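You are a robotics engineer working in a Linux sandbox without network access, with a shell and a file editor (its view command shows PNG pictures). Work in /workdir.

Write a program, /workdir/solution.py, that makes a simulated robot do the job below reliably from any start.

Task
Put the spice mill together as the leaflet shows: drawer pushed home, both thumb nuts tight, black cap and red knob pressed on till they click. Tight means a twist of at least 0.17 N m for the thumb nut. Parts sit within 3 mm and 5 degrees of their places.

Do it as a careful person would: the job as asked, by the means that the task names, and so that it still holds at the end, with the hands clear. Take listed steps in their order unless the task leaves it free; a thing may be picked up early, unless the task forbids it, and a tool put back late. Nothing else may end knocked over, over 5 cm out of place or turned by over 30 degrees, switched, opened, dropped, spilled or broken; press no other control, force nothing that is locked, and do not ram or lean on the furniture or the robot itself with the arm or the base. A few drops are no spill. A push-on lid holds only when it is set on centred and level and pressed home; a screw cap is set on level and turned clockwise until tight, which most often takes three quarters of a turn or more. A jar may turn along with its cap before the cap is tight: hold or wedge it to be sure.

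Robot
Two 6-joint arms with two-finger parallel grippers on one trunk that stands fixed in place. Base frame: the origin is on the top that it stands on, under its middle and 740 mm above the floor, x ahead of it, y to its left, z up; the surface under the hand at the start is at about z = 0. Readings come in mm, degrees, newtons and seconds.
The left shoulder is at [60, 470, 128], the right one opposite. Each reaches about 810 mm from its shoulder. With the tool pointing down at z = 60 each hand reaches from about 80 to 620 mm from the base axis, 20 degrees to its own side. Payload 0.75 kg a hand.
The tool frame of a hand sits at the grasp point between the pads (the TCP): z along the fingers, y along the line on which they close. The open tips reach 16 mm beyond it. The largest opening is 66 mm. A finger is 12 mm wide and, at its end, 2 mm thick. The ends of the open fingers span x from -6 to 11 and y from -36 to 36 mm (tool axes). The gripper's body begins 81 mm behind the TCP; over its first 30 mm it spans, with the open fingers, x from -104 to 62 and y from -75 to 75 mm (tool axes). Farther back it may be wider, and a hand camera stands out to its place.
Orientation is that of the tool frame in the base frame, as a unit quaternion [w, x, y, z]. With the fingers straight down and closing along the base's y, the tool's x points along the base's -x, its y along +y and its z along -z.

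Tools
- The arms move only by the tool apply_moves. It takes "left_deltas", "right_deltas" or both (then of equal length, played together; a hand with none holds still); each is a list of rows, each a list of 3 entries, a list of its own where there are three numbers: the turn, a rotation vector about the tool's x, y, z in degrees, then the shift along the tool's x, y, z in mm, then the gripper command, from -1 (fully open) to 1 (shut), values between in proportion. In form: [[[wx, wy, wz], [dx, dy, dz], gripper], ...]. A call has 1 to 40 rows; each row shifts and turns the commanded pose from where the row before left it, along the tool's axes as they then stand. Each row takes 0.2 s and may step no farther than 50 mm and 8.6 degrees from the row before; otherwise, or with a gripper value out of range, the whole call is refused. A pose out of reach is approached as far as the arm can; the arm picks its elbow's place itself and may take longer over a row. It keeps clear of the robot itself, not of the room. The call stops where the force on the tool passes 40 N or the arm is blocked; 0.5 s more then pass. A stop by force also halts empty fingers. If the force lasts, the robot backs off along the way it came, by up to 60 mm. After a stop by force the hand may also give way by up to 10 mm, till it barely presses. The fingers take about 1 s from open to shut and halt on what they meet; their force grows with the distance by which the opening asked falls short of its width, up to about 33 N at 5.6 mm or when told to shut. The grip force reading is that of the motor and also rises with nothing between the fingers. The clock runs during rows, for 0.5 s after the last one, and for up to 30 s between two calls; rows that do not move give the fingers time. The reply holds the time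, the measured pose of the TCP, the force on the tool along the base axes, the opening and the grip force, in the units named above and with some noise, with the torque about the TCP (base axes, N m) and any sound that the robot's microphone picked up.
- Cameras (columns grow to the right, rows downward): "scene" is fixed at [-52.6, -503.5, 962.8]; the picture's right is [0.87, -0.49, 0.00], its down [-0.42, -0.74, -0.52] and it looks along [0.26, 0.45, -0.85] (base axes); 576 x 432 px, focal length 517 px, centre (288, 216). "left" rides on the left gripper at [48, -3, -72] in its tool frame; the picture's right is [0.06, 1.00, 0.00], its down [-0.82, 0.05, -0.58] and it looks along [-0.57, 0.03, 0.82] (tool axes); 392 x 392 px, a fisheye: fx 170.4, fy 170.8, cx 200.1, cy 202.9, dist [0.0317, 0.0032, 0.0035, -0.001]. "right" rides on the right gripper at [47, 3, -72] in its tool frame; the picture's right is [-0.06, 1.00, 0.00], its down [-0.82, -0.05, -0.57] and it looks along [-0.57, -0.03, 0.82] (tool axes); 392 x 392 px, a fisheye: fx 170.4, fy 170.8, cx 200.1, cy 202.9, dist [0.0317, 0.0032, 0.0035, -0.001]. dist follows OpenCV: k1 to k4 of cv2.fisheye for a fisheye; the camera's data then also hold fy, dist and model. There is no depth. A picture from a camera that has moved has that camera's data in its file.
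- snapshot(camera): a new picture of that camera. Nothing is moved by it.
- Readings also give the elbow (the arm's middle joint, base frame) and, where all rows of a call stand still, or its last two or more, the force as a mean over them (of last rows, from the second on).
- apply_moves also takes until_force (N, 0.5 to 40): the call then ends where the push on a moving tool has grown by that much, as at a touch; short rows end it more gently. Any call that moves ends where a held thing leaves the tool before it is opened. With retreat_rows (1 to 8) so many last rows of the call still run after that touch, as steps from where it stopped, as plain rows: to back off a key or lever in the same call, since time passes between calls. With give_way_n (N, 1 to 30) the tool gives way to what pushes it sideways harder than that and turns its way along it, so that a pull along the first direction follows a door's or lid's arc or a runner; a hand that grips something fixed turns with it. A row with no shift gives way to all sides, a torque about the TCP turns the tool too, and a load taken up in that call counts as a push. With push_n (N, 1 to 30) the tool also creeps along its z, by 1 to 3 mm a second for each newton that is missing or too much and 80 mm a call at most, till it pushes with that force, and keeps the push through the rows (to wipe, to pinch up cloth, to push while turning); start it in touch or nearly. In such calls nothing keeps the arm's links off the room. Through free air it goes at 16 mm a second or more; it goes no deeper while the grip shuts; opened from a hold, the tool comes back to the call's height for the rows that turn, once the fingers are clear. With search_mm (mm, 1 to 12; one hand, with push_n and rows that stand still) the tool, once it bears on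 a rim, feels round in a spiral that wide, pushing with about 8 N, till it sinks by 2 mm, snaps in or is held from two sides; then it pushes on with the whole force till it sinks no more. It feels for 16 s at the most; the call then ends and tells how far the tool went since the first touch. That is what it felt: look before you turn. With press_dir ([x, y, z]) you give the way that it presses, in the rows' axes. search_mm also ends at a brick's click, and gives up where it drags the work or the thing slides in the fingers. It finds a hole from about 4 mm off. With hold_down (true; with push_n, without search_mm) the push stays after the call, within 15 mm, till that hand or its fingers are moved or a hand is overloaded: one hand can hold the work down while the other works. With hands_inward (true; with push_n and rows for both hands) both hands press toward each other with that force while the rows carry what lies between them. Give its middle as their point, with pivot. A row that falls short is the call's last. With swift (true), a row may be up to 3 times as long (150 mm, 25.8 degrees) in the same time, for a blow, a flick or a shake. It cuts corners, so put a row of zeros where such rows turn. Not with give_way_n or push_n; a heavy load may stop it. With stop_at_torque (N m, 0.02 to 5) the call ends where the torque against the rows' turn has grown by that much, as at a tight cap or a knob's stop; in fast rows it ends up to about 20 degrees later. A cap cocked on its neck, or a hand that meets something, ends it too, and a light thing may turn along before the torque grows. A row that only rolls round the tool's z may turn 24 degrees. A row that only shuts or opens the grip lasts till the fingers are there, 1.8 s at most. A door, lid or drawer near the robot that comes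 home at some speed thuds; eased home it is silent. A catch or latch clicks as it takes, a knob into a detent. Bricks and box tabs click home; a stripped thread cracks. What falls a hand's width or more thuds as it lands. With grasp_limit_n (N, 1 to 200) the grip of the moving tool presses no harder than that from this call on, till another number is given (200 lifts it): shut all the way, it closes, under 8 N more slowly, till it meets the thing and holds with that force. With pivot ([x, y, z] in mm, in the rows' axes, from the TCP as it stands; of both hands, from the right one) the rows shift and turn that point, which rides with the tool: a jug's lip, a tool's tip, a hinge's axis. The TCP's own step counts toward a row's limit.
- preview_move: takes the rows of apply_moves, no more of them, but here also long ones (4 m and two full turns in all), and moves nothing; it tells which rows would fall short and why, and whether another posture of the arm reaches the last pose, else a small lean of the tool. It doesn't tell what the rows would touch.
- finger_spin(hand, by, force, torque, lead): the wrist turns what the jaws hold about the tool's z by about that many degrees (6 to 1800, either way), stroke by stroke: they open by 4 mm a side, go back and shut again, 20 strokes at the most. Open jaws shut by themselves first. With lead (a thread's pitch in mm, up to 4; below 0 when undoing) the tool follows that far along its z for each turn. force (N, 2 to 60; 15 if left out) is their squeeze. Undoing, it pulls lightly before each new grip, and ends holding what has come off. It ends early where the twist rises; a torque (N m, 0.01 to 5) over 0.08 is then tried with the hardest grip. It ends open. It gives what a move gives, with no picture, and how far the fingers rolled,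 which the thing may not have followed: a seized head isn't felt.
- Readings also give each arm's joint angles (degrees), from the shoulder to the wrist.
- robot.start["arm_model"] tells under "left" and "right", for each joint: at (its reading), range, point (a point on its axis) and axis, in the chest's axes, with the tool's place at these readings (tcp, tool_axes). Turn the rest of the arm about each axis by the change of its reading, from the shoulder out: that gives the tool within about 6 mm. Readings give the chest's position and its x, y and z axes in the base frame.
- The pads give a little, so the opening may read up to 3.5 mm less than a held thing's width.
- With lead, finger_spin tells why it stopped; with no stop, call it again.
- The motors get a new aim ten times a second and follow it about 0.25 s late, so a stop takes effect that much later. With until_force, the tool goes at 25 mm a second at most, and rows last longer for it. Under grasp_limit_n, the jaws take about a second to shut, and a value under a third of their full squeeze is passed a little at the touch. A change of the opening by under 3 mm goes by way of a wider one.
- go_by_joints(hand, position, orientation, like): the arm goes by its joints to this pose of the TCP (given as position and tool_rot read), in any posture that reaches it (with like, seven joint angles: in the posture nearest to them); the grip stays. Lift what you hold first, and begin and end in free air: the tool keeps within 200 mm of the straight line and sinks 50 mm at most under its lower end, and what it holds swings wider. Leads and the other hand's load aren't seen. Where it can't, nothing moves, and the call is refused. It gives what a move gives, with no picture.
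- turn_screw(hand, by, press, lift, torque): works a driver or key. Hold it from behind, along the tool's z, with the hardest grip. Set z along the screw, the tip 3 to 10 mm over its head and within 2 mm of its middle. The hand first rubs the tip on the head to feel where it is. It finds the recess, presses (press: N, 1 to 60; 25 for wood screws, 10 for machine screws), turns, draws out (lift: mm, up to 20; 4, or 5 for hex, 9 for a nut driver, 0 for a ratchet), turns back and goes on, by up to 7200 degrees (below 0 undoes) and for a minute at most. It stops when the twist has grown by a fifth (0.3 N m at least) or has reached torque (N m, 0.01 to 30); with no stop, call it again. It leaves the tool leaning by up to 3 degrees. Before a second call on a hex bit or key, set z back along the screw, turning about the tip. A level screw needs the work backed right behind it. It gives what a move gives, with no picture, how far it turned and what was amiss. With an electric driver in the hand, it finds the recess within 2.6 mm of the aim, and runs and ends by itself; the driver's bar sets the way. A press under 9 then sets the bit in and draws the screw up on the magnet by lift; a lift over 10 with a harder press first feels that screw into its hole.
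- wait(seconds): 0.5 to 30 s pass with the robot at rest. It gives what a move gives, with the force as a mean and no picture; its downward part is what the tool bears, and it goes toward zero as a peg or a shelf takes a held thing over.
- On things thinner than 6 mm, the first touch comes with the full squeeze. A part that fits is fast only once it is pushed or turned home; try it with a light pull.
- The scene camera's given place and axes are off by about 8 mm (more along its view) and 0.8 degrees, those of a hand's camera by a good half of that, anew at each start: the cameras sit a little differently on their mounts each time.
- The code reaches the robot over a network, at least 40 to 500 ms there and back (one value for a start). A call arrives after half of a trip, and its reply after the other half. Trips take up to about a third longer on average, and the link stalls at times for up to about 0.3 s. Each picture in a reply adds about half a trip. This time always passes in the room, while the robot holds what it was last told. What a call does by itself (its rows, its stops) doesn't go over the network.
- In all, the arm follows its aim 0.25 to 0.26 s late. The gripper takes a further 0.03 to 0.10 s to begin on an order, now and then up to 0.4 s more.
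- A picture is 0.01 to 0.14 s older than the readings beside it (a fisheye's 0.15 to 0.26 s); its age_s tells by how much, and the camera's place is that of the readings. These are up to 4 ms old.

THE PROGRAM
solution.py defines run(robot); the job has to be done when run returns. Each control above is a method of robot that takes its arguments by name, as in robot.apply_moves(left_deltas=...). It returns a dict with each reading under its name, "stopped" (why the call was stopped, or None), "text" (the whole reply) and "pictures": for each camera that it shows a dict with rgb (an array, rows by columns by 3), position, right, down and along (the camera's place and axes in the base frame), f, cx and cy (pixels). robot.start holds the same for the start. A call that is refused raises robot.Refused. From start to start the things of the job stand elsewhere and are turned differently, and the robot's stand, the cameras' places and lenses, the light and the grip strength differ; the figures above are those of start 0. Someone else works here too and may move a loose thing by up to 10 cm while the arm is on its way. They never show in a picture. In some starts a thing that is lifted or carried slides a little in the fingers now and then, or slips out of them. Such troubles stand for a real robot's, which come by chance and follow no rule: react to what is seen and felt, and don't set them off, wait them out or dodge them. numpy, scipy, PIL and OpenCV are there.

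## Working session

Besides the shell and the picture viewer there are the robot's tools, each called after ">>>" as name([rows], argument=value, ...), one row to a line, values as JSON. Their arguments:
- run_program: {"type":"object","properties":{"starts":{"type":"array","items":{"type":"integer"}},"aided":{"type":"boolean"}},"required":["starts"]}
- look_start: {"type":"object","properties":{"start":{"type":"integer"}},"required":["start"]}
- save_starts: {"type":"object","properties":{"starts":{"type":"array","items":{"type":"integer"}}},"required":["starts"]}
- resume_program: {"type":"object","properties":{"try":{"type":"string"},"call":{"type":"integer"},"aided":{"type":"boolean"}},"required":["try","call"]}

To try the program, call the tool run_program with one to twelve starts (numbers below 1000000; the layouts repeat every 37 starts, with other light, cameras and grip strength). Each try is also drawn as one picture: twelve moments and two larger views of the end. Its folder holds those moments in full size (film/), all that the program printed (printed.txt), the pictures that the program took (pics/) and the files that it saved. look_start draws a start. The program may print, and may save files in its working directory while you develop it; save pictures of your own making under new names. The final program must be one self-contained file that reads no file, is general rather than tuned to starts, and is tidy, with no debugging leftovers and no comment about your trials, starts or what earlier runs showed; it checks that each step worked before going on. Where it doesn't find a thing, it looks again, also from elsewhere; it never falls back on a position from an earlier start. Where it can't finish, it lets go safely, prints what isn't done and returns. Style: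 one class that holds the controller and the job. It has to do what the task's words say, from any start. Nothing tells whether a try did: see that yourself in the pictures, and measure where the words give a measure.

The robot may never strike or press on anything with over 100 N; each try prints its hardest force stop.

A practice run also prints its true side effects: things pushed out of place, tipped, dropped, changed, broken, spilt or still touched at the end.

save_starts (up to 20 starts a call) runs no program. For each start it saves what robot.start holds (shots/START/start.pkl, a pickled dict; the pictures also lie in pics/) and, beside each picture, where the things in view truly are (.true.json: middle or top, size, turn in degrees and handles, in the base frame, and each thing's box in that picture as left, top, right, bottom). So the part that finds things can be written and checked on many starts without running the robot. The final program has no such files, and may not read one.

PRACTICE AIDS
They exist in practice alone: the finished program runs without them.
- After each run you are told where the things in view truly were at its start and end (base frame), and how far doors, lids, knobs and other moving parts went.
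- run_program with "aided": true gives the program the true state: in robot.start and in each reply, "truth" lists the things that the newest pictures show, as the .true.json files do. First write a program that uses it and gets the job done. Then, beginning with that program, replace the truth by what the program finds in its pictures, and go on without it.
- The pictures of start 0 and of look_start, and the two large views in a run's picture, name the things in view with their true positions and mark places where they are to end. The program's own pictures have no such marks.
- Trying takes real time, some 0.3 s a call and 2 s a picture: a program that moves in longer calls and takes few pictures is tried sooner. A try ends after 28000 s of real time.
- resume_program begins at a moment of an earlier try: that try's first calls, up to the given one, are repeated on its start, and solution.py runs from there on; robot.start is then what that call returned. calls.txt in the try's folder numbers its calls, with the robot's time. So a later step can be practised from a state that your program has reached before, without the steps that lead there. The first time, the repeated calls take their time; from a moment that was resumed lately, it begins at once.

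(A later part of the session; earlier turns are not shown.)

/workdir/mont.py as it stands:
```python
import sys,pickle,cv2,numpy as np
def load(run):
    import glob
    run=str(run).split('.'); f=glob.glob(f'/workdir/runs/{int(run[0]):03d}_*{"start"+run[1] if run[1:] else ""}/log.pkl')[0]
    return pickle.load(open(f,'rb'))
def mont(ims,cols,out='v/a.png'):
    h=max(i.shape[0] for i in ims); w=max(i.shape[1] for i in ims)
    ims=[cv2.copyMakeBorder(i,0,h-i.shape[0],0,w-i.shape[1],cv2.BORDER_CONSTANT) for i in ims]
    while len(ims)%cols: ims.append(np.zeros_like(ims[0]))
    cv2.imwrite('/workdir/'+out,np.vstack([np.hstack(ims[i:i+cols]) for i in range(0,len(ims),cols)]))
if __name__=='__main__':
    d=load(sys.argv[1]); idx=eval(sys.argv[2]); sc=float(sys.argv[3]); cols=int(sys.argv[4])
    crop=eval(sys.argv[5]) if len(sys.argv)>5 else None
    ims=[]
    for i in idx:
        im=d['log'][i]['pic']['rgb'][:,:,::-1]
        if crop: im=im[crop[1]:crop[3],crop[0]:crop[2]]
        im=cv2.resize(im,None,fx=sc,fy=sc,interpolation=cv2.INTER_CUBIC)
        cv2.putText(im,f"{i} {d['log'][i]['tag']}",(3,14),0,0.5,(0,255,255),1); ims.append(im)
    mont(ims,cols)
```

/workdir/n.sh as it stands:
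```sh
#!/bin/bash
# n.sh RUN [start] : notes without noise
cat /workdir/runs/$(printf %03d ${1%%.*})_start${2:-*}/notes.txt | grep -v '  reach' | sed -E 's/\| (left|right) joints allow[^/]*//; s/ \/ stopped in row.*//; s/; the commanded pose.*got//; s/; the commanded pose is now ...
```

```bash
cd /workdir && cat src/m_screw.py src/n_drawer.py src/p_job.py src/x_log.py src/x9.py
```

```text
    # ------------------------------------------------------------ working on what is in place

    def stance_at(self, point, yaws, leans, opening, but, pads, sweep=0, back=None):
        """The arm and its pose in the mill's frame that put the pads best at a point of the mill.

        sweep is the roll that has to be free to either side; back is the way from the point to
        where the hand comes from, if that is not along the fingers.
        """
        mill = self.fixtures['mill'].place
        stances = [(yaw, lean) for lean in leans for yaw in yaws]
        tools = np.array([mill @ pose(point, hand_rotation(*stance)) @ shift(*-np.array(pads))
                          for stance in stances])
        backs = tools @ shift(z=-RUN_UP - 17) if back is None else pose(mill[:3, :3] @ back) @ tools
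        options = []
        for arm in self.arms:
            costs = self.posture_costs(arm, tools, backs, opening, but)
            for row in np.flatnonzero(np.isfinite(costs)):
                q = self.joints_for(arm, tools[row])
                rolled = q + np.outer(np.linspace(-sweep, sweep, 9), np.eye(6)[5])
                if np.abs(rolled[:, 5]).max() < 170:
                    gap = self.clearance(arm, rolled, opening, but).min() if sweep else 9
                    cost = (costs[row] + norm(q - arm.q) / 150 + 0.5 * max(6 - gap, 0) ** 2
                            + (sweep * stances[row][1] / 400) ** 2)
                    options.append((cost, arm, tools[row]))
        if not options:
            raise Trouble('no hand gets at the mill there')
        _, arm, tool = min(options, key=lambda option: option[0])
        self.note('stance', (_, arm.name, (inv(mill) @ tool)[:3, 2], (inv(mill) @ tool)[:3, 0]))
        return arm, inv(mill) @ tool

    def straddle(self, arm, stance, opening):
        """Brings the open fingers down to a stance in the mill's frame, checking by eye."""
        mill = self.fixtures['mill']
        self.take_turn(arm)
        self.set_opening(arm, opening)
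        self.travel(arm, mill.place @ stance @ shift(z=-RUN_UP - 17))
        self.fit_mill(self.look(arm), 5)
        for _ in range(3):
            self.reach(arm, mill.place @ stance @ shift(z=-17), (mill.place @ stance)[:3, 2], 1.0)
            self.fit_mill(self.look(arm), 2)
            miss = (inv(self.tool_at(arm)) @ mill.place @ stance)[:3, 3]
            self.note('straddle', miss)
            if norm(miss[:2]) < 1.2:
                break
        self.close_in(arm, mill.place @ stance)

    def roll(self, arm, opening, degrees, most, **options):
        """Sets the fingers, then turns the last joint alone."""
        count = int(np.ceil(abs(degrees) / most + 1e-6))
        reply = self.send(arm, [opening] + [turn(Z * degrees / count)] * count, **options)
        arm.aim = arm.q if reply['stopped'] else arm.aim + degrees * np.eye(6)[5]
        return reply

    def screw_down(self, nut):
        """Runs a nut down its stud with a light grip, and tightens it with a hard one."""
        arm, stance = self.stance_at(apply(nut.seat, 13.5 * Z), range(0, 360, 10), range(0, 17, 2),
                                     NUT_GAP, [nut], (1.5, 0, 10.5), STROKE / 2)
        self.straddle(arm, stance, NUT_GAP)
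        mill, first = self.fixtures['mill'], arm.q[5] - STROKE / 2
        for _ in range(32):
            self.roll(arm, NUT_GAP, first - arm.q[5], 24)
            reply = self.roll(arm, 0, STROKE, 22, stop_at_torque=0.12, grasp_limit_n=12)
            drift = (inv(mill.place @ stance) @ self.tool_at(arm))[:3, 3]
            self.note('stroke', (arm.q[5] - first, arm.width, drift, arm.torque))
            if norm(drift) > 6 or abs(arm.width - nut.width) > 4:
                raise Trouble('the fingers came off the %s' % nut.name)
            if reply['stopped']:
                self.relax(arm)
                self.roll(arm, NUT_GAP, first + STROKE / 2 - arm.q[5], 24)
                if self.inspect(self.look(arm), nut, nut.seat) < 2:
                    break
        else:
            raise Trouble('the %s does not run down' % nut.name)
        reply = self.roll(arm, 0, 24, 2, stop_at_torque=0.28, grasp_limit_n=200)
        twist = -arm.torque @ self.tool_at(arm)[:3, 2]
        self.note('tight', (twist, arm.width, arm.q[5] - first))
        self.relax(arm)
        self.set_opening(arm, NUT_GAP)
        self.glide(arm, self.tool_at(arm) @ shift(z=-30), 10)
        if not reply['stopped'] and twist < 0.25:
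            raise Trouble('the %s does not get tight' % nut.name)

    def pinch(self, point, yaws, opening, but):
        """Shuts the fingers round a point of the mill, which centres and squares what is there."""
        arm, stance = self.stance_at(point, yaws, LEANS, opening, but, (PAD_X, 0, PAD_Z))
        self.straddle(arm, stance, opening)
        self.set_opening(arm, 0)
        self.note('pinched', (arm.width, arm.force))
        self.set_opening(arm, opening)
        self.glide(arm, self.tool_at(arm) @ shift(z=-30), 10)

    # ------------------------------------------------------------ the drawer

    def clear_the_way(self, part):
        """Moves a part aside if it lies where the drawer has to pass."""
        self.put_aside()
        if part.lost:
            self.look_for(part)
        x, y, z = apply(inv(self.fixtures['mill'].place) @ part.place, part.form.points).T
        if np.any((np.abs(x) < 35) & (y > -190) & (y < -50) & (z > 16)):
            move = self.relay_move(part)
            if np.isfinite(move.cost):
                self.pick(move.arm, part, move.grasp)
                self.set_down(move.arm, part, move.goal)

    def slide_in(self, drawer):
        """Slides the drawer into its slot, nose first, as far as the fingers have room."""
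        arm, goal = self.fetch(drawer)
        mill = self.fixtures['mill']
        entry = drawer.seat @ shift(0, -DRAWER_ENTRY, 0.8) @ turn(-2 * X, DRAWER_NOSE)
        self.travel(arm, mill.place @ shift(0, -14, 36) @ entry @ inv(drawer.held))
        self.measure(arm, drawer, entry, 5)
        self.align(arm, drawer, entry, 1.0, DOWN_AND_IN, DRAWER_NOSE)
        try:
            for step in (shift(y=17) @ entry @ turn(X, DRAWER_NOSE), goal @ shift(z=0.8)):
                for tries_left in (1, 0):
                    self.go_on(arm, mill.place @ step @ inv(drawer.held))
                    if self.measure(arm, drawer, step, 4)[1, 3] > -6:
                        break
                    if not tries_left:
                        raise Trouble('the drawer does not go into its slot')
        except Trouble:
            for back in (3, 10):
                self.relax(arm)
                self.glide(arm, mill.place @ shift(y=-back) @ entry @ inv(drawer.held), 8)
            raise
        self.leave(arm, drawer, goal)

    def drawer_gap(self, drawer):
        """Looks how far the drawer stands out."""
        knob = apply(self.fixtures['mill'].place @ drawer.seat, DRAWER_KNOB)
        return self.inspect(self.peer(knob, 75), drawer, drawer.seat, 63)

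    def push_stance(self, drawer, gap):
        """The arm and the stance that push the drawer in farthest, and the gap that is left."""
        for left in range(0, max(int(gap) - 8, 1), 12):
            with suppress(Trouble):
                return *self.stance_at(apply(drawer.seat, DRAWER_KNOB - (left + 5) * Y),
                                       range(0, 181, 15), LEANS, 0, [drawer], (PAD_X, 0, 6),
                                       back=(left - gap - 14) * Y), left
        raise Trouble('no hand gets at the drawer')

    def push_home(self, drawer):
        """Pushes on the drawer's knob with the shut fingers."""
        mill, gap, beyond = self.fixtures['mill'], (drawer.seat - drawer.sits)[1, 3], 3
        for _ in range(5):
            arm, stance, left = self.push_stance(drawer, gap)
            start = shift(y=left - gap - 9) @ stance
            self.take_turn(arm)
            self.set_opening(arm, 45)
            self.travel(arm, mill.place @ shift(0, -12, 34) @ start)
            self.fit_mill(self.look(arm), 5)
            self.set_opening(arm, 0)
            self.reach(arm, mill.place @ start, mill.place[:3, :3] @ DOWN_AND_IN, 1.2)
            self.go_on(arm, mill.place @ shift(y=beyond * (left == 0)) @ stance)
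            self.note('pushed', ((inv(mill.place @ stance) @ self.tool_at(arm))[:3, 3], arm.force))
            self.relax(arm)
            self.glide(arm, mill.place @ shift(0, -16, 16) @ stance, 10)
            drawer.sits = drawer.seat @ shift(y=-left)
            gap, beyond = self.drawer_gap(drawer), beyond + 3 * (left == 0)
            if gap < 2 and left == 0:
                return
        raise Trouble('the drawer does not go home')

    # ------------------------------------------------------------ the job

    def push_till_click(self, arm, forces):
        for force in forces:
            if not self.clicked:
                self.press(arm, force, [pose()] * 12)

    def set_on(self, part):
        """Puts a part on the mill from above; the knob and the cap are pressed till they click."""
        arm, goal = self.fetch(part)
        self.bring(arm, part, goal)
        self.clicked = False
        self.lower(arm, part, goal)
        if part.form is KNOB or part.form is CAP:
            self.push_till_click(arm, (9, 15, 22))
            part.done = self.clicked
        if self.leave(arm, part, goal) > part.rest + 4.5:
            part.seated = False
            raise Trouble('the %s does not sit right' % part.name)

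    def press_home(self, part):
        """Presses on top of a part with the shut fingers till it clicks."""
        top = apply(part.sits, part.form.high * Z)
        arm, stance = self.stance_at(top + 2 * Z, range(0, 360, 30), (0, 10, 20), 0, [part],
                                     (PAD_X, 0, TIP))
        self.clicked = False
        self.straddle(arm, stance, 0)
        self.push_till_click(arm, (12, 20, 30))
        self.lift(arm)
        if not self.clicked:
            raise Trouble('the %s does not click' % part.name)

    def square_crank(self):
        """Turns the crank back to its mark by its knob, if it has moved off."""
        crank, knob = self.part(CRANK), self.part(KNOB)
        crank.done = False
        for _ in range(3):
            view = self.peer(apply(self.fixtures['mill'].place @ crank.sits, 35 * X), 70)
            self.inspect(view, crank, turn(Z * heading(crank.sits[:3, 0])) @ crank.seat)
            yaw = heading(crank.sits[:3, 0])
            knob.sits = turn(Z * yaw) @ shift(*KNOB_SEAT)
            self.move_mill(self.fixtures['mill'].place)
            if abs(yaw) < 2:
                crank.done = True
                return
            opening = min(40 + 2.5 * abs(yaw), 66)
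            self.pinch(KNOB_SEAT + knob.grip, (0, 180), opening, [knob])
            crank.sits, knob.sits = turn(-Z * yaw) @ crank.sits, turn(-Z * yaw) @ knob.sits
        raise Trouble('the crank does not stay at its mark')

    def install(self, part):
        """Does the leaflet's step for a part, or what is left of it."""
        form = part.form
        if form is CRANK and not part.seated and len(self.free_arms()) == 2:
            self.pinch(SPINDLE_SQUARE, range(0, 360, 90), 22, [self.part(SPINDLE)])
        if form is KNOB:
            part.seat = turn(Z * heading(self.part(CRANK).sits[:3, 0])) @ shift(*KNOB_SEAT)
        if not part.seated:
            (self.slide_in if form is DRAWER else self.set_on)(part)
        if form is DRAWER:
            self.push_home(part)
        elif form is NUT:
            self.screw_down(part)
        elif (form is KNOB or form is CAP) and not part.done:
            self.press_home(part)
        part.done = True

    def check_drawer(self):
        drawer = self.part(DRAWER)
        drawer.done = False
        if self.drawer_gap(drawer) > 2.5:
            self.push_home(drawer)
        drawer.done = True

    def put_aside(self):
        """Sets down what the hands hold."""
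        for arm in self.arms:
            if arm.holding is not None:
                move = self.aside_move(arm, arm.holding, inv(arm.holding.held))
                if np.isinf(move.cost):
                    raise Trouble('there is no room for the %s' % arm.holding.name)
                self.take_turn(arm)
                self.set_down(arm, arm.holding, move.goal)

    def withdraw(self):
        self.put_aside()
        for arm in sorted(self.arms, key=lambda arm: arm.side * self.tool_at(arm)[1, 3]):
            self.park(arm)

    def recover(self, regrip):
        """Gets the hands clear after a trouble, and finds the mill if it has been moved."""
        for arm in self.arms:
            if self.tool_at(arm)[2, 3] < 225:
                self.relax(arm)
                if arm.holding is None and arm.grip == 1:
                    self.set_opening(arm, min(arm.width + 9, 66))
                self.lift(arm, 45)
        if self.mill_lost:
            self.find_mill()
        if regrip and not any(arm.holding is self.part(SPINDLE) for arm in self.arms):
            self.put_aside()

    def persist(self, step, *things):
        """Does a step, and tries it again from where a trouble has left things."""
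        for attempt in range(ATTEMPTS):
            try:
                if attempt:
                    self.recover(attempt % 3 == 0)
                return step(*things)
            except Trouble as trouble:
                self.note('TROUBLE', str(trouble))
                if attempt == ATTEMPTS - 1:
                    raise

    def prepare_table(self):
        self.persist(self.survey)
        self.persist(self.find_parts)
        self.share_out_nuts()
        for part in self.parts[1:]:
            self.persist(self.clear_the_way, part)

    def build(self):
        for part in self.parts:
            if not part.done:
                self.persist(self.install, part)
        self.persist(self.square_crank)
        self.persist(self.check_drawer)

    def run(self):
        try:
            self.prepare_table()
            self.build()
        except Trouble as trouble:
            print('Stopped, because %s.' % trouble)
        try:
            self.persist(self.withdraw)
        except Trouble as trouble:
            print('The hands are not clear, because %s.' % trouble)
        undone = [part.name for part in self.parts if not part.done]
        print('Not done: %s.' % ', '.join(undone) if undone else 'The spice mill is put together.')


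def run(robot):
    MillAssembler(robot).run()


import time,pickle,os,glob,copy
np.set_printoptions(precision=2,suppress=True,linewidth=200)
class Logger:
    def __init__(s,robot):
        s.r=robot; s.start=robot.start; s.Refused=robot.Refused; s.calls=[]; s.log=[]; s.last=robot.start; s.tag=''; s.notes=[]; s.truth=robot.start.get('truth'); s.base=0; s.f=open('notes.txt','w')
    def __getattr__(s,name):
        def call(**kw):
            t=time.time(); r=getattr(s.r,name)(**kw)
            lean={k:v for k,v in r.items() if k not in('pictures','truth')}
            s.calls.append((name,kw,lean,time.time()-t,s.tag))
            if name=='snapshot':
                s.log.append(dict(cam=kw['camera'],tag=s.tag,pic=r['pictures'][kw['camera']],truth=r.get('truth'),read={k:v for k,v in s.last.items() if k not in('pictures','truth')},call=len(s.calls)))
                s.truth=r.get('truth')
            elif 't' in r:
                s.last=r
                opts={k:v for k,v in kw.items() if 'deltas' not in k and name!='go_by_joints'}
                if r.get('stopped') or set(opts)-{'grasp_limit_n'} or any(w in r['text'].lower() for w in('sound','heard','click','thud')):
                    s.say('   call',s.base+len(s.calls),name,opts,'STOP',r.get('stopped'),'|',' / '.join(l for l in r['text'].split('\n') if not l.startswith(('left_','right_','chest','t:'))))
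            return r
        return call
    def say(s,*a): print(*a,file=s.f,flush=True)
    def save(s): pickle.dump(dict(log=s.log,calls=s.calls,start=dict(s.start),notes=s.notes,base=s.base),open('log.pkl','wb'))
TRUE={'drawer':'mill drawer','ring burr':'ring burr','spindle':'burr spindle','hopper':'copper hopper','bridge':'mill bridge','thumb nut':'thumb nut','spacer':'spacer collar','crank':'mill crank','red knob':'crank knob','black cap':'spindle cap'}
FORMS={k:v for k,v in globals().items() if isinstance(v,Record) and hasattr(v,'solids')}
class P(pickle.Pickler):
    def persistent_id(s,o):
        if isinstance(o,Logger): return 'robot'
        if isinstance(o,Record):
            for k,v in FORMS.items():
                if v is o: return k
class U(pickle.Unpickler):
    def persistent_load(s,k): return s.robot if k=='robot' else FORMS[k]
def rel_truth(truth,name):
    if not truth: return ''
    mill=[t for t in truth if 'body' in t['name']]
    if not mill: return ''
    M=pose([*mill[0]['centre'][:2],0],rot(Z*mill[0]['yaw']))@shift(0,27.5)
    return ' '.join(f"true{apply(inv(M),t['centre']).round(1)} y{wrap(t['yaw']-mill[0]['yaw']):.0f} t{t['tilt']}" for t in truth if t['name']==TRUE[name] and norm(apply(inv(M),t['centre'])[:2])<170)
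def off_truth(truth,part):
    ts=[t for t in truth or [] if t['name']==TRUE[part.name]]
    if not ts: return ''
    c=apply(part.place,part.form.middle); t=min(ts,key=lambda t:norm(c-t['centre']))
    return f" err{(c-t['centre']).round()} T{t['tilt']}"+(f" y{wrap(heading(part.place[:3,0])-t['yaw'],part.period):.0f}" if part.period else '')
class Dev(MillAssembler):
    def note(s,what,value,part=None,place=None):
        if place is not None:
            kept,part.place=part.place,place; s.note(what,value,part); part.place=kept; return
        if what=='TROUBLE':
            s.troubles=getattr(s,'troubles',0)+1
            if s.troubles>9: s.robot.say('TROUBLE',value); raise RuntimeError('too many troubles')
        lg=s.robot; f=lambda v: ' '.join(map(f,v)) if isinstance(v,tuple) else ('%.2f'%v if isinstance(v,float) else str(v))
        o=f'{lg.base+len(lg.calls)} p{len(lg.log)-1} {lg.last["t"]:.0f}s {part.name if part else ""} {what} {f(value)}'
        if part is not None:
            if part.place is not None and not part.seated: o+=f' @{apply(part.place,part.form.middle).round(1)} t{tilt_of(part.place):.1f}'+off_truth(lg.truth,part)
            elif part.held is not None and part.place is None: o+=f' held{apply(part.held,part.grip).round(1)} ax{np.degrees(part.held[:2,2]).round(1)} '+rel_truth(lg.truth,part.name)
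            else: o+=' '+rel_truth(lg.truth,part.name)
        lg.say(o)
        if lg.log:
            arm=s.arms[lg.log[-1]['cam']=='right']
            if lg.log[-1]['call']==len(lg.calls):
                cam=s.tool_at(arm)@arm.mount; key=lambda form:[k for k,v in FORMS.items() if v is form][0]
                lg.log[-1]['shapes']=[(key(t.form),inv(cam)@t.place) for t in s.parts+[s.fixtures['mill']] if t.place is not None]+([(key(arm.holding.form),inv(arm.mount)@arm.holding.held)] if arm.holding else [])
                lg.log[-1].update(mount=arm.mount,camera=cam,tag=what)
    def checkpoint(s,name):
        views,s.views=s.views,[]
        with open(f'ck_{name}.pkl','wb') as f: P(f).dump((vars(s),s.robot.base+len(s.robot.calls)))
        s.views=views; s.robot.say('CHECKPOINT',name,s.robot.base+len(s.robot.calls))
    @classmethod
    def restore(cls,lg,run,name):
        with open(glob.glob(f'/workdir/runs/{run}/ck_{name}.pkl')[0],'rb') as f: u=U(f); u.robot=lg; d,lg.base=u.load()
        m=cls.__new__(cls); vars(m).update(d)
        for p,q in zip(m.parts,part_list()): vars(p).update({k:v for k,v in vars(q).items() if k not in('place','held','seated','move','lost','done','seat')})
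        return m
    def true_parts(s,truth):
        for name,tn in TRUE.items():
            ts=[t for t in truth if t['name']==tn]
            for part,t in zip([p for p in s.parts if p.name==name],ts):
                part.place=pose(t['centre'],rot(Z*t['yaw']))@shift(*-part.form.middle)
    def install(s,part):
        s.robot.say('=====',part.name); super().install(part); s.checkpoint(str([p is part for p in s.parts].index(True)+1))
    def prepare_table(s):
        if not s.parts[0].place is None: return
        super().prepare_table(); s.checkpoint('0')
def guarded(f):
    def run(robot):
        import traceback
        lg=Logger(robot); t0=time.time()
        try: f(lg)
        except Exception: lg.say(traceback.format_exc()[-900:]); print('CRASH')
        finally: lg.say('END t',lg.last['t'],'cpu',round(time.process_time()),'real',round(time.time()-t0),'in calls',round(sum(c[3] for c in lg.calls))); lg.save()
    return run


@guarded
def run(lg):
    Dev(lg).run()
```

```bash
cd /workdir && ls runs/033_start2 | head -30; cat sh.py; cat cl.py; cat off.py; for s in 5; do W=200 ./n.sh 33 $s | sed -n '/CHECKPOINT 0/,$p' | grep -E "=====|TROUBLE|plan|STOP|CHECK|END|Error" | tail -50; done
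```

```text
calls.txt
ck_0.pkl
film
film.png
log.pkl
notes.txt
pics
printed.txt
solution.py
"""sh.py RUN idxs [size] [cols] [crop] : logged pictures with the fitted outlines"""
from off import *
d=load(sys.argv[1]); idx=eval(sys.argv[2]); size=int(sys.argv[3]) if sys.argv[3:] else 500; cols=int(sys.argv[4]) if sys.argv[4:] else 3
crop=eval(sys.argv[5]) if sys.argv[5:] else (60,50,340,330); ims=[]
for i in idx:
    l=d['log'][i]; v=prepare(l['pic'])
    sh=[(globals()[k],p) for k,p in l.get('shapes',[]) if norm(p[:3,3])<330 and p[2,3]>0] if not sys.argv[6:] else []
    im=draw(v,sh,crop=crop,size=size); cv2.putText(im,f"{i} {l['tag']}",(3,14),0,.5,(0,255,255)); ims.append(im)
mont(ims,cols)
"""cl.py RUN first last : readings of calls"""
from mont import *
d=load(sys.argv[1]); a,b=int(sys.argv[2]),int(sys.argv[3])
for i,(n,kw,r,t,tag) in enumerate(d['calls'],1+d['base']):
    if a<=i<=b and 't' in r:
        s='left' if 'left_deltas' in kw else 'right'
        print(i,r['t'],s[0],len(kw.get(s+'_deltas',[])),np.delete(r[s+'_joint angles'],2).tolist(),r[s+'_position'],r[s+'_width'],r[s+'_wrist_force'],r[s+'_wrist_torque'],(r['stopped'] or '')[:50])
"""offline replay helpers"""
import glob,pickle,sys,time,json
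from mont import mont,load
src=''.join(open(f).read() for f in sorted(glob.glob('/workdir/src/[a-w]_*.py')))
open('/tmp/_all.py','w').write(src); exec(compile(src,'/tmp/_all.py','exec'))
np.set_printoptions(precision=2,suppress=True,linewidth=200)
class Replay:
    def __init__(s,d): s.start=d['start']; s.d=d
    def snapshot(s,camera): return {'pictures':{camera:s.l['pic']}}
def view_of(m,l):
    arm=m.arms[l['cam']=='right']; m.read(arm,l['read']); m.robot.l=l; v=m.look(arm); v.l=l; v.tag=l['tag']; return v
def offline(run):
    d=load(run); m=MillAssembler(Replay(d)); m.d=d
    for arm in m.arms:
        vs=[]
        for p,w in [(d['start']['pictures'][arm.name],d['start'][arm.name+'_width'])]+[(l['pic'],l['read'][arm.name+'_width']) for l in d['log'] if l['cam']==arm.name and l['tag']=='fing']:
            v=prepare(p); v.width=w; vs.append(v)
        arm.mount,sc=find_mount(vs,arm.mount)
    m.views=[view_of(m,l) for l in d['log'] if l['tag']=='survey']
    T={}
    for t in d['start']['truth']+[t for l in d['log'] if l['tag']=='survey' for t in l['truth'] or []]: T[t['name'],round(t['centre'][0]/30) if t['name']=='thumb nut' else 0,round(t['centre'][1]/30) if t['name']=='thumb nut' else 0]=t
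    m.truth=list(T.values()); return m
def true_place(m,name):
    t=[t for t in m.truth if t['name']==name][0]; P=pose([*t['centre'][:2],0],rot(Z*t['yaw']))
    return P@shift(0,27.5) if 'body' in name else P
def draw(view,shapes,sc=4,crop=None,pad=8,size=None):
    pts=[project(view.lens,apply(pl,visible_edges(view,f,pl,[(a,b) for a,b in shapes if b is not pl])[0])) for f,pl in shapes]
    if crop is None:
        a=np.vstack(pts) if sum(map(len,pts)) else np.array([[0,0],[391,391.]]); lo=np.maximum(a.min(0)-pad,0).astype(int); hi=np.minimum(a.max(0)+pad,view.rgb.shape[1::-1]).astype(int); crop=(*lo,*hi)
    if size: sc=size/max(crop[2]-crop[0],crop[3]-crop[1])
    im=(view.rgb[crop[1]:crop[3],crop[0]:crop[2],::-1]**.8*255).astype(np.uint8); im=cv2.resize(im,None,fx=sc,fy=sc,interpolation=cv2.INTER_CUBIC)
    for k,p in enumerate(pts):
        for u in (p-crop[:2]+0.5)*sc-0.5: cv2.circle(im,(int(u[0]*16),int(u[1]*16)),12,[(0,255,0),(255,255,0),(255,0,255),(0,255,255)][k%4],-1,cv2.LINE_AA,4)
    return im
STARTS=(2,5,9,10,13,15,19,23,25,26,27,32)
FIX={'mill':MILL,'works board':WORKS_BOARD,'crank board':CRANK_BOARD,'leaflet':LEAFLET}
def calibrated(s):
    m=offline(f'9.{s}'); arms,fx=pickle.load(open(f'/tmp/cal{s}.pkl','rb'))
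    for a,(o,b,g,mt) in zip(m.arms,arms): a.offsets,a.base,a.grey,a.mount=o,b,g,mt
    m.fixtures={n:Record(name=n,form=FIX[n],place=p) for n,p in fx.items()}
    for v in m.views: v.camera=m.tool_at(v.arm,v.q)@v.arm.mount
    return m
KINDS=['mill drawer','ring burr','burr spindle','copper hopper','mill bridge','thumb nut','spacer collar','mill crank','crank knob','spindle cap']
exec(open('/workdir/src/x_log.py').read().replace("open('notes.txt','w')","None"))
def restored(run,name,logrun=None):
    d=load(logrun or int(run[:3])); m=Dev.restore(Replay(d),run,name); m.d=d; return m
def logged_view(m,i):
    l=m.d['log'][i]; arm=m.arms[l['cam']=='right']; m.read(arm,l['read']); m.robot.l=l; v=m.look(arm); v.l=l; return v
===== ring burr
127 p50 213s plan 3.23 left True -10.00
CHECKPOINT 2 167
===== spindle
167 p61 258s plan 0.20 left True -0.00
 call 198 {'until_force': np.float64(10.988420740092499)} STOP r7: FORCE
 call 203 {'until_force': np.float64(9.757716446627535)} STOP r4: FORCE
 call 208 {'until_force': np.float64(9.853944638566068)} STOP r4: FORCE
212 p75 359s TROUBLE the spindle does not go down
===== spindle
 call 232 {'until_force': np.float64(10.603123644839293)} STOP r5: FORCE
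 call 237 {'until_force': np.float64(11.576843890717708)} STOP r4: FORCE
 call 242 {'until_force': np.float64(9.094636006565342)} STOP r3: FORCE
246 p85 441s TROUBLE the spindle does not go down
===== spindle
 call 267 {'until_force': np.float64(10.357454392839909)} STOP r6: FORCE
 call 269 {'push_n': 8, 'search_mm': 3} STOP r2: it sank and bears again, or is held from two sides / the left tool went since the first touch: [0.0, 1.6, -26.5]
CHECKPOINT 3 275
===== hopper
275 p92 478s plan 0.90 left True -10.00
 call 303 {'until_force': np.float64(10.624913792078372)} STOP r5: FORCE
CHECKPOINT 4 308
===== bridge
308 p102 515s plan 0.67 left True 0.00
CHECKPOINT 5 349
===== thumb nut
349 p114 562s plan 1.74 right True 10.00
 call 383 {'push_n': 8, 'search_mm': 3} STOP r2: it sank and bears again, or is held from two sides / the right tool went since the first touch: [-1.0, -2.3, -6.5]
 call 432 {'stop_at_torque': 0.12, 'grasp_limit_n': 12} STOP r6: the torque grew by the amount asked
CHECKPOINT 6 439
===== thumb nut
439 p127 729s TROUBLE no hand gets a hold of the thumb nut
===== thumb nut
441 p127 732s TROUBLE no hand gets a hold of the thumb nut
===== thumb nut
441 p127 732s TROUBLE no hand gets a hold of the thumb nut
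===== thumb nut
441 p127 732s TROUBLE no hand gets a hold of the thumb nut
===== thumb nut
441 p127 732s TROUBLE no hand gets a hold of the thumb nut
===== thumb nut
441 p127 732s TROUBLE no hand gets a hold of the thumb nut
===== thumb nut
441 p127 732s TROUBLE no hand gets a hold of the thumb nut
===== thumb nut
TROUBLE no hand gets a hold of the thumb nut
 self.note('TROUBLE', str(trouble))
 if s.troubles>9: s.robot.say('TROUBLE',value); raise RuntimeError('too many troubles')
RuntimeError: too many troubles
END t 731.9 cpu 58 real 633 in calls 538
```

```bash
cd /workdir && python3 sh.py 33.2 51,52,53,54,55,58,59,61 392 4 && echo ok
```

```text
ok
```

View /workdir/v/a.png

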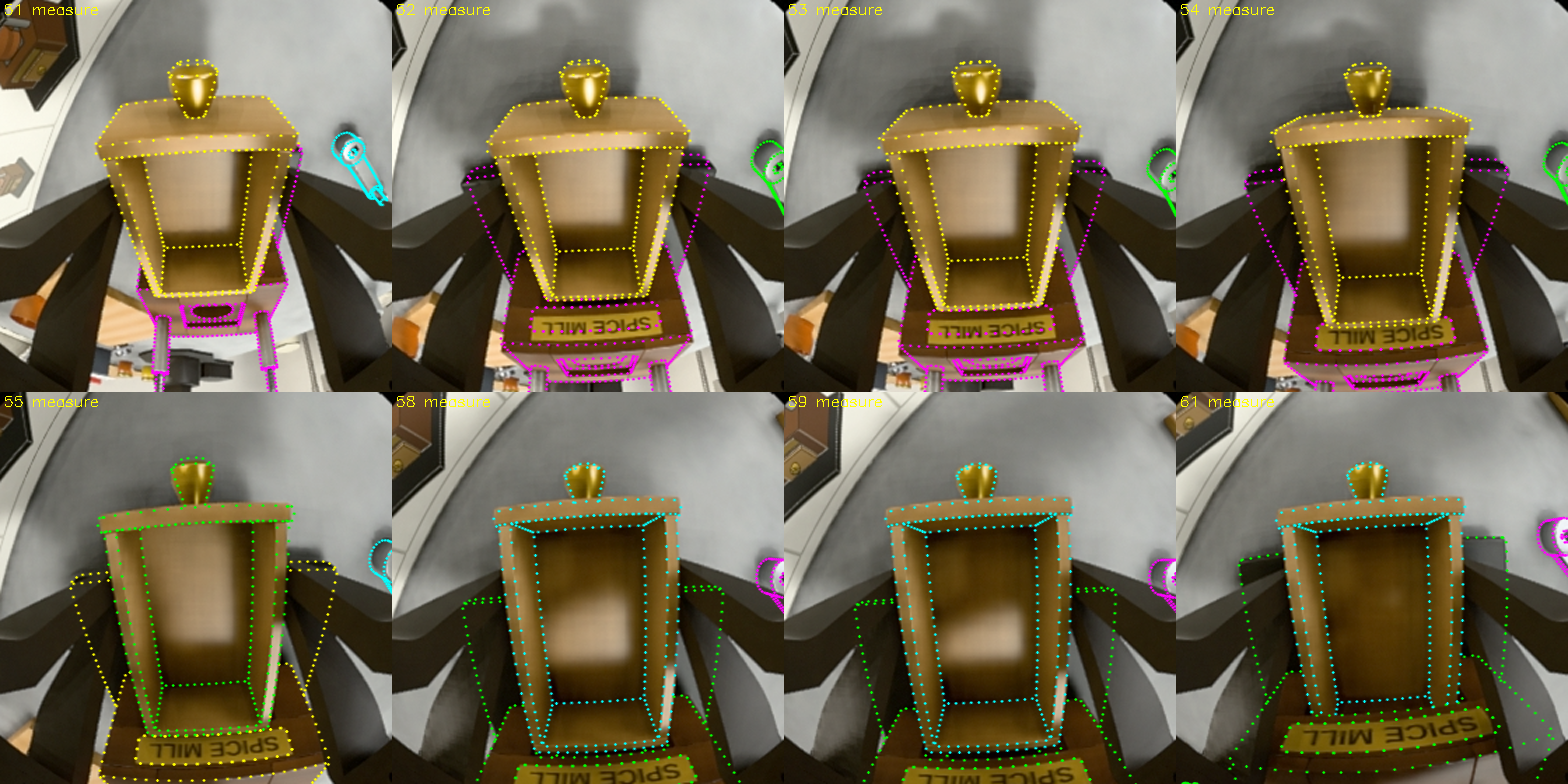

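```bash
cd /workdir && python3 cl.py 33.2 130 163; for s in 0 3 5 12 13; do echo "--- $s"; W=200 ./n.sh 33 $s | grep -E "drawer (measure|held|inspect)|pushed" | head -12; done
```

```text
131 230.2 r 20 [43.4, 49.5, 37.5, 9.2, 95.9, -88.9] [442.6, -64.8, 96.7] 54.8 [-12.1, -10.2, -2.8] [0.15, -0.09, -0.05] 
133 231.7 r 3 [44.7, 47.7, 45.9, 7.9, 88.9, -89.1] [433.4, -61.8, 69.4] 54.8 [12.4, 11.5, -1.7] [-0.06, 0.14, 0.06] 
134 233.3 r 5 [44.9, 47.8, 47.7, 8.5, 87.5, -88.6] [429.1, -60.5, 59.1] 54.8 [-1.5, -0.7, 1.6] [-0.22, 0.06, 0.05] 
135 234.8 r 3 [44.9, 48.4, 47.8, 9.0, 86.8, -88.4] [428.5, -57.8, 53.6] 54.8 [-0.6, -2.3, 4.8] [-0.04, 0.12, 0.01] 
136 236.0 r 3 [44.4, 47.5, 46.6, 8.3, 88.8, -89.0] [433.2, -64.4, 67.7] 54.8 [1.4, 1.2, -5.5] [0.21, -0.11, -0.06] 
137 237.8 r 6 [45.0, 48.4, 47.1, 8.8, 87.5, -88.6] [428.7, -57.7, 56.7] 54.8 [-7.6, -7.5, -1.1] [0.04, -0.17, -0.05] 
138 238.8 r 2 [45.1, 48.6, 47.4, 8.8, 87.2, -88.5] [428.2, -58.0, 53.8] 54.8 [0.5, 1.4, 3.9] [-0.01, 0.17, -0.02] 
140 240.2 r 3 [44.0, 48.3, 45.8, 9.6, 88.4, -89.6] [435.4, -60.9, 65.1] 54.8 [1.9, 2.3, -5.1] [0.06, -0.18, -0.02] 
141 241.2 r 2 [44.0, 48.1, 45.9, 9.4, 88.3, -90.3] [436.6, -61.7, 67.0] 54.8 [14.1, 13.0, -0.6] [-0.09, 0.19, -0.01] 
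142 242.8 r 5 [44.4, 48.3, 47.3, 10.0, 86.9, -90.1] [431.4, -58.2, 57.2] 54.8 [1.3, 0.6, 2.9] [-0.18, 0.08, 0.08] 
143 244.0 r 3 [44.4, 48.8, 47.2, 10.3, 86.8, -89.3] [430.3, -56.8, 52.8] 54.8 [-3.6, -6.1, 7.7] [-0.05, -0.02, 0.05] 
144 245.2 r 3 [44.2, 49.2, 44.7, 9.5, 89.4, -89.9] [434.0, -60.1, 61.8] 54.8 [2.2, 3.1, -1.9] [-0.08, 0.14, 0.01] 
145 246.4 r 3 [44.5, 48.7, 47.3, 9.9, 86.9, -89.9] [430.6, -58.1, 53.0] 54.8 [11.8, 10.1, 2.4] [-0.15, 0.04, 0.01] 
146 248.0 r 5 [44.1, 49.1, 47.2, 10.3, 86.8, -89.9] [432.6, -59.0, 50.4] 54.8 [-7.5, -11.8, 10.9] [0.13, -0.19, 0.03] 
148 249.4 r 3 [46.8, 49.1, 46.4, 5.3, 88.4, -87.7] [424.0, -56.2, 51.9] 54.8 [-2.4, -1.0, -4.5] [0.19, -0.11, 0.02] 
149 250.4 r 2 [44.9, 49.3, 44.4, 5.8, 89.1, -88.3] [439.2, -63.2, 60.6] 54.8 [0.0, -0.8, -4.2] [0.02, -0.1, -0.01] 
150 251.8 r 4 [46.2, 49.1, 45.5, 5.8, 87.9, -87.5] [430.1, -54.8, 56.6] 54.8 [-5.7, -5.4, -3.3] [0.05, -0.15, -0.01] 
151 253.4 r 5 [45.9, 49.5, 46.3, 6.1, 87.3, -87.5] [430.6, -56.8, 49.0] 54.8 [-2.0, -4.3, 13.1] [-0.03, 0.0, 0.06] 
152 254.6 r 3 [46.0, 49.8, 44.3, 5.2, 88.9, -88.2] [433.4, -57.2, 55.6] 54.8 [7.1, 8.0, -1.1] [-0.14, 0.17, 0.02] 
153 255.8 r 3 [46.5, 49.7, 45.4, 5.6, 88.1, -87.8] [428.0, -53.8, 51.5] 54.8 [9.3, 8.8, 0.4] [-0.24, 0.04, 0.03] 
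154 257.4 r 5 [46.3, 50.0, 45.3, 6.3, 87.9, -87.4] [427.8, -52.5, 49.6] 54.8 [-2.7, -3.8, 16.2] [-0.12, 0.09, 0.04] 
156 259.2 r 5 [50.4, 50.6, 44.5, -4.5, 88.7, -80.9] [425.5, -51.8, 47.2] 54.8 [2.2, -2.7, 12.0] [0.22, -0.04, 0.12] 
158 260.9 r 4 [53.9, 53.7, 40.0, -13.4, 93.2, -76.9] [423.2, -50.4, 45.8] 54.8 [0.9, -9.0, 10.4] [0.26, -0.1, 0.23] 
160 261.9 r 0 [53.9, 53.9, 39.6, -13.5, 93.5, -76.8] [423.3, -50.2, 45.8] 54.8 [0.0, -2.0, -1.3] [0.26, -0.11, 0.07] 
161 263.2 r 3 [55.4, 52.7, 42.8, -18.9, 92.3, -74.3] [424.1, -56.3, 46.3] 54.8 [11.8, 17.8, -0.8] [-0.08, 0.2, -0.09] 
162 264.0 r 0 [55.4, 52.6, 42.9, -18.9, 92.2, -74.2] [424.1, -56.4, 46.4] 54.8 [3.6, 5.4, -0.6] [-0.05, 0.08, -0.05] 
163 265.2 r 3 [54.7, 51.9, 44.5, -19.0, 91.3, -74.5] [428.4, -62.0, 46.3] 54.8 [10.9, 16.8, -1.5] [-0.08, 0.17, -0.13] 
--- 0
100 p43 185s drawer held 0.36 held[3.8 0.1 9.8] ax[-10.1 0.2] 
102 p44 191s drawer measure 0.40 0.36 [ -1.84 -17.42 33.33] [-3.15 0.27 -0.27] held[ 3.8 0. 10.4] ax[-13.3 0.2] true[ -2. -125.5 68. ] y0 t5
109 p45 198s drawer measure 0.37 0.42 [-0.31 -0.42 -1.53] [ 1.52 0.29 -0.55] held[ 3.7 0.1 10.2] ax[-12. 0.1] true[ 0. -111.5 33. ] y0 t0
111 p46 200s drawer measure 0.32 0.43 [0.6 0.04 0.29] [ 0.08 -0.12 -0.3 ] held[3.8 0.2 9.7] ax[-11.8 0.2] true[ 1. -93.5 34. ] y0 t1
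113 p47 202s drawer measure 0.21 0.47 [-0.06 1.45 2.9 ] [ 2.4 -0.39 -0.1 ] held[3.8 0. 7.4] ax[-9.6 0.4] true[ 0. -65.5 33. ] y0 t0
117 p48 206s drawer inspect 0.34 [-0.14 -0.32 0.71 -1.72 0.33 0.31] true[ 0. -65.5 33. ] y0 t0
125 p49 217s pushed [ 3.28 -2.02 0.74] [-6. 11.3 1.2]
130 p50 222s drawer inspect 0.32 [ 0.51 -0.69 0.37 -1.58 0.03 0.94] true[ 1. -17.5 33. ] y1 t0
697 p172 1041s drawer inspect 0.34 [ 0.33 -0.65 0.66 -1.36 0.17 1.14] true[ 0.9 -17.5 33. ] y0 t0
--- 3
114 p50 224s drawer held 0.34 held[4.2 0.2 9.3] ax[-0.5 0.1] 
116 p51 229s drawer measure 0.38 0.41 [ -1.86 -13.95 36.28] [ 0.75 -0.23 0.31] held[4. 0.2 9.6] ax[0.3 0.3] true[ -3.1 -123. 71. ] y0 t1
123 p52 237s drawer measure 0.36 0.52 [-0.1 -0.45 0.2 ] [-0.22 -0.26 -0.32] held[4.5 0.3 8.6] ax[0. 0.3] true[ -1. -110.3 35. ] y0 t2
125 p53 239s drawer measure 0.37 0.48 [-0.2 -2.01 0.22] [-0.98 -0.42 -0.37] held[4.7 0.3 8.6] ax[-0.6 0.3] true[ -0.3 -95.1 34. ] y0 t1
127 p54 241s drawer measure 0.31 0.48 [ -1.1 -16.49 -0.06] [-1.32 -0.08 -0.38] held[4.7 0.3 9. ] ax[-1. 0.5] true[ -0.8 -81.7 33. ] y0 t1
129 p55 243s drawer measure 0.29 0.50 [-0.9 6. 0.24] [-0.69 0.1 -0.77] held[4.8 0.4 8.9] ax[-1.8 0.6] true[ -0.4 -59.7 34. ] y-1 t1
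133 p56 247s drawer inspect 0.28 [-0.26 -3.78 0.56 -0.25 -0.12 0.1 ] true[ -0.4 -59.7 33. ] y-1 t0
141 p57 260s pushed [ 6.3 -1.99 -0.99] [-8.5 11.7 2.3]
146 p58 265s drawer inspect 0.31 [-0.68 1.37 -0.66 4.71 -0.76 -0.39] true[ -0.5 -16.3 33. ] y0 t0
647 p172 1046s drawer inspect 0.34 [-0.74 0.27 -0.01 -0.95 -0.19 0.24] true[ -0.5 -16.3 33. ] y0 t0
--- 5
100 p43 176s drawer held 0.39 held[ 3.1 0.1 11. ] ax[-10. 0.] true[168.2 -2.9 64. ] y-158 t0
102 p44 183s drawer measure 0.43 0.38 [ -0.84 -18.24 34.25] [ 0.17 -0.41 0.15] held[ 3.3 -0. 10.9] ax[-9.8 -0.2] true[ -1.3 -127.9 69. ] y0 t1
106 p45 187s drawer measure 0.41 0.46 [ 0.16 -1.07 -0.23] [ 0.27 0.19 -0.16] held[ 3.2 0. 10.8] ax[-9.7 -0.1] true[ 0.1 -111.5 35. ] y0 t2
108 p46 189s drawer measure 0.37 0.46 [-0.83 -0.81 0.29] [ 0.11 -0.3 -0.27] held[ 3.2 0. 10.7] ax[-9.4 0.1] true[ -1.5 -94.6 34. ] y0 t1
110 p47 191s drawer measure 0.29 0.47 [ 0.82 -2.85 0.55] [ 2.55 -0.07 0.44] held[ 7.6 -0.1 11.9] ax[-6.5 0.1] true[ 0.8 -70.9 33. ] y0 t0
114 p48 195s drawer inspect 0.45 [ 0.41 -5.42 0.73 -1.44 -0.5 0.03] true[ 0.8 -70.9 33. ] y0 t0
122 p49 207s pushed [ 0.96 -1.9 -1.27] [ 9.5 -11.4 -1.8]
127 p50 213s drawer inspect 0.36 [ 0.4 1.61 -0.34 0.04 0.12 0.34] true[ 0.3 -16.3 33. ] y-1 t0
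--- 12
100 p43 207s drawer held 0.38 held[3.1 0. 9.8] ax[ 0.1 -0.1] true[153.3 46.6 64. ] y-61 t0
103 p44 218s drawer measure 0.41 0.45 [ -0.49 -17.44 38.74] [ 0.17 -0. 0.32] held[3.1 0.1 9.9] ax[ 0.1 -0.2] true[ -0.8 -126.7 74. ] y0 t2
110 p45 226s drawer measure 0.36 0.50 [ 0.55 -2.29 1.99] [-0.1 -0.32 0.05] held[3.2 0.1 9.8] ax[ 0.3 -0.1] true[ 0.4 -111.6 36. ] y0 t2
112 p46 228s drawer measure 0.32 0.45 [-0.58 1.64 -0.18] [ 0.25 -0.08 -0.07] held[3.1 0.1 9.8] ax[0.5 0.3] true[ -0.6 -92.6 34. ] y0 t1
114 p47 230s drawer measure 0.31 0.43 [-0.92 -1.99 0.28] [-1.78 -0.62 -0.89] held[ 3.4 -0. 10. ] ax[-1. 0.4] true[ 0. -66.6 33. ] y0 t1
118 p48 234s drawer inspect 0.42 [-0.07 -1.11 1.01 -1.56 -0.25 0.35] true[ 0. -66.6 33. ] y0 t0
129 p49 250s pushed [ 1.39 0.03 -0.78] [ 8.9 -8.8 -2.6]
134 p50 256s drawer inspect 0.37 [ 0.41 -9.96 0.46 -1.45 -0.5 1.6 ] true[ 0.9 -26.4 33. ] y1 t0
142 p51 266s pushed [ 1.7 -1.28 -2.1 ] [ 12.2 -10.8 -2.4]
147 p52 272s drawer inspect 0.32 [ 0.47 0.34 -0.04 -1.68 0.04 -0.65] true[ 1.4 -16.4 33. ] y-1 t0
--- 13
104 p44 173s drawer held 0.40 held[3.4 0.1 9.5] ax[ 0.1 -0.1] 
106 p45 177s drawer measure 0.48 0.52 [ -1.66 -15.94 37.59] [-1.43 0.01 0.32] held[3.5 0.1 9.7] ax[-1.7 -0. ] true[ -3.3 -125.1 73. ] y0 t3
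110 p46 181s drawer measure 0.44 0.53 [-0.43 -1.1 0.25] [-0.41 -0.11 -0.05] held[3.6 0.1 9.6] ax[-1.8 0. ] true[ -1.1 -111.1 35. ] y0 t2
114 p47 185s drawer measure 0.43 0.52 [ 0.24 -0.1 -0.16] [ 0.02 -0.2 -0.36] held[3.6 0.1 9.6] ax[-1.8 0. ] true[ -0.3 -110.5 34. ] y0 t1
116 p48 186s drawer measure 0.35 0.51 [-0.01 1.73 0.36] [-0.49 -0.11 -0.06] held[3.7 0.1 9.4] ax[-2. 0.1] true[ -0.2 -91.9 34. ] y0 t1
118 p49 189s drawer measure 0.27 0.45 [-0.87 -1.55 0.84] [-0.38 -0.51 -0.93] held[3.7 0.1 9.5] ax[-2.3 0.2] true[ -0.6 -67.5 34. ] y0 t1
122 p50 193s drawer inspect 0.43 [-0.01 -0.7 0.69 -1.09 -0.3 0.42] true[ -0.6 -67.5 33. ] y0 t0
130 p51 204s pushed [ 1.2 2.32 -0.89] [-5.1 7.2 0.1]
135 p52 209s drawer inspect 0.28 [-0.61 1.96 -0.57 0.12 0.46 0.7 ] true[ -0.4 -16.7 33. ] y0 t0
```

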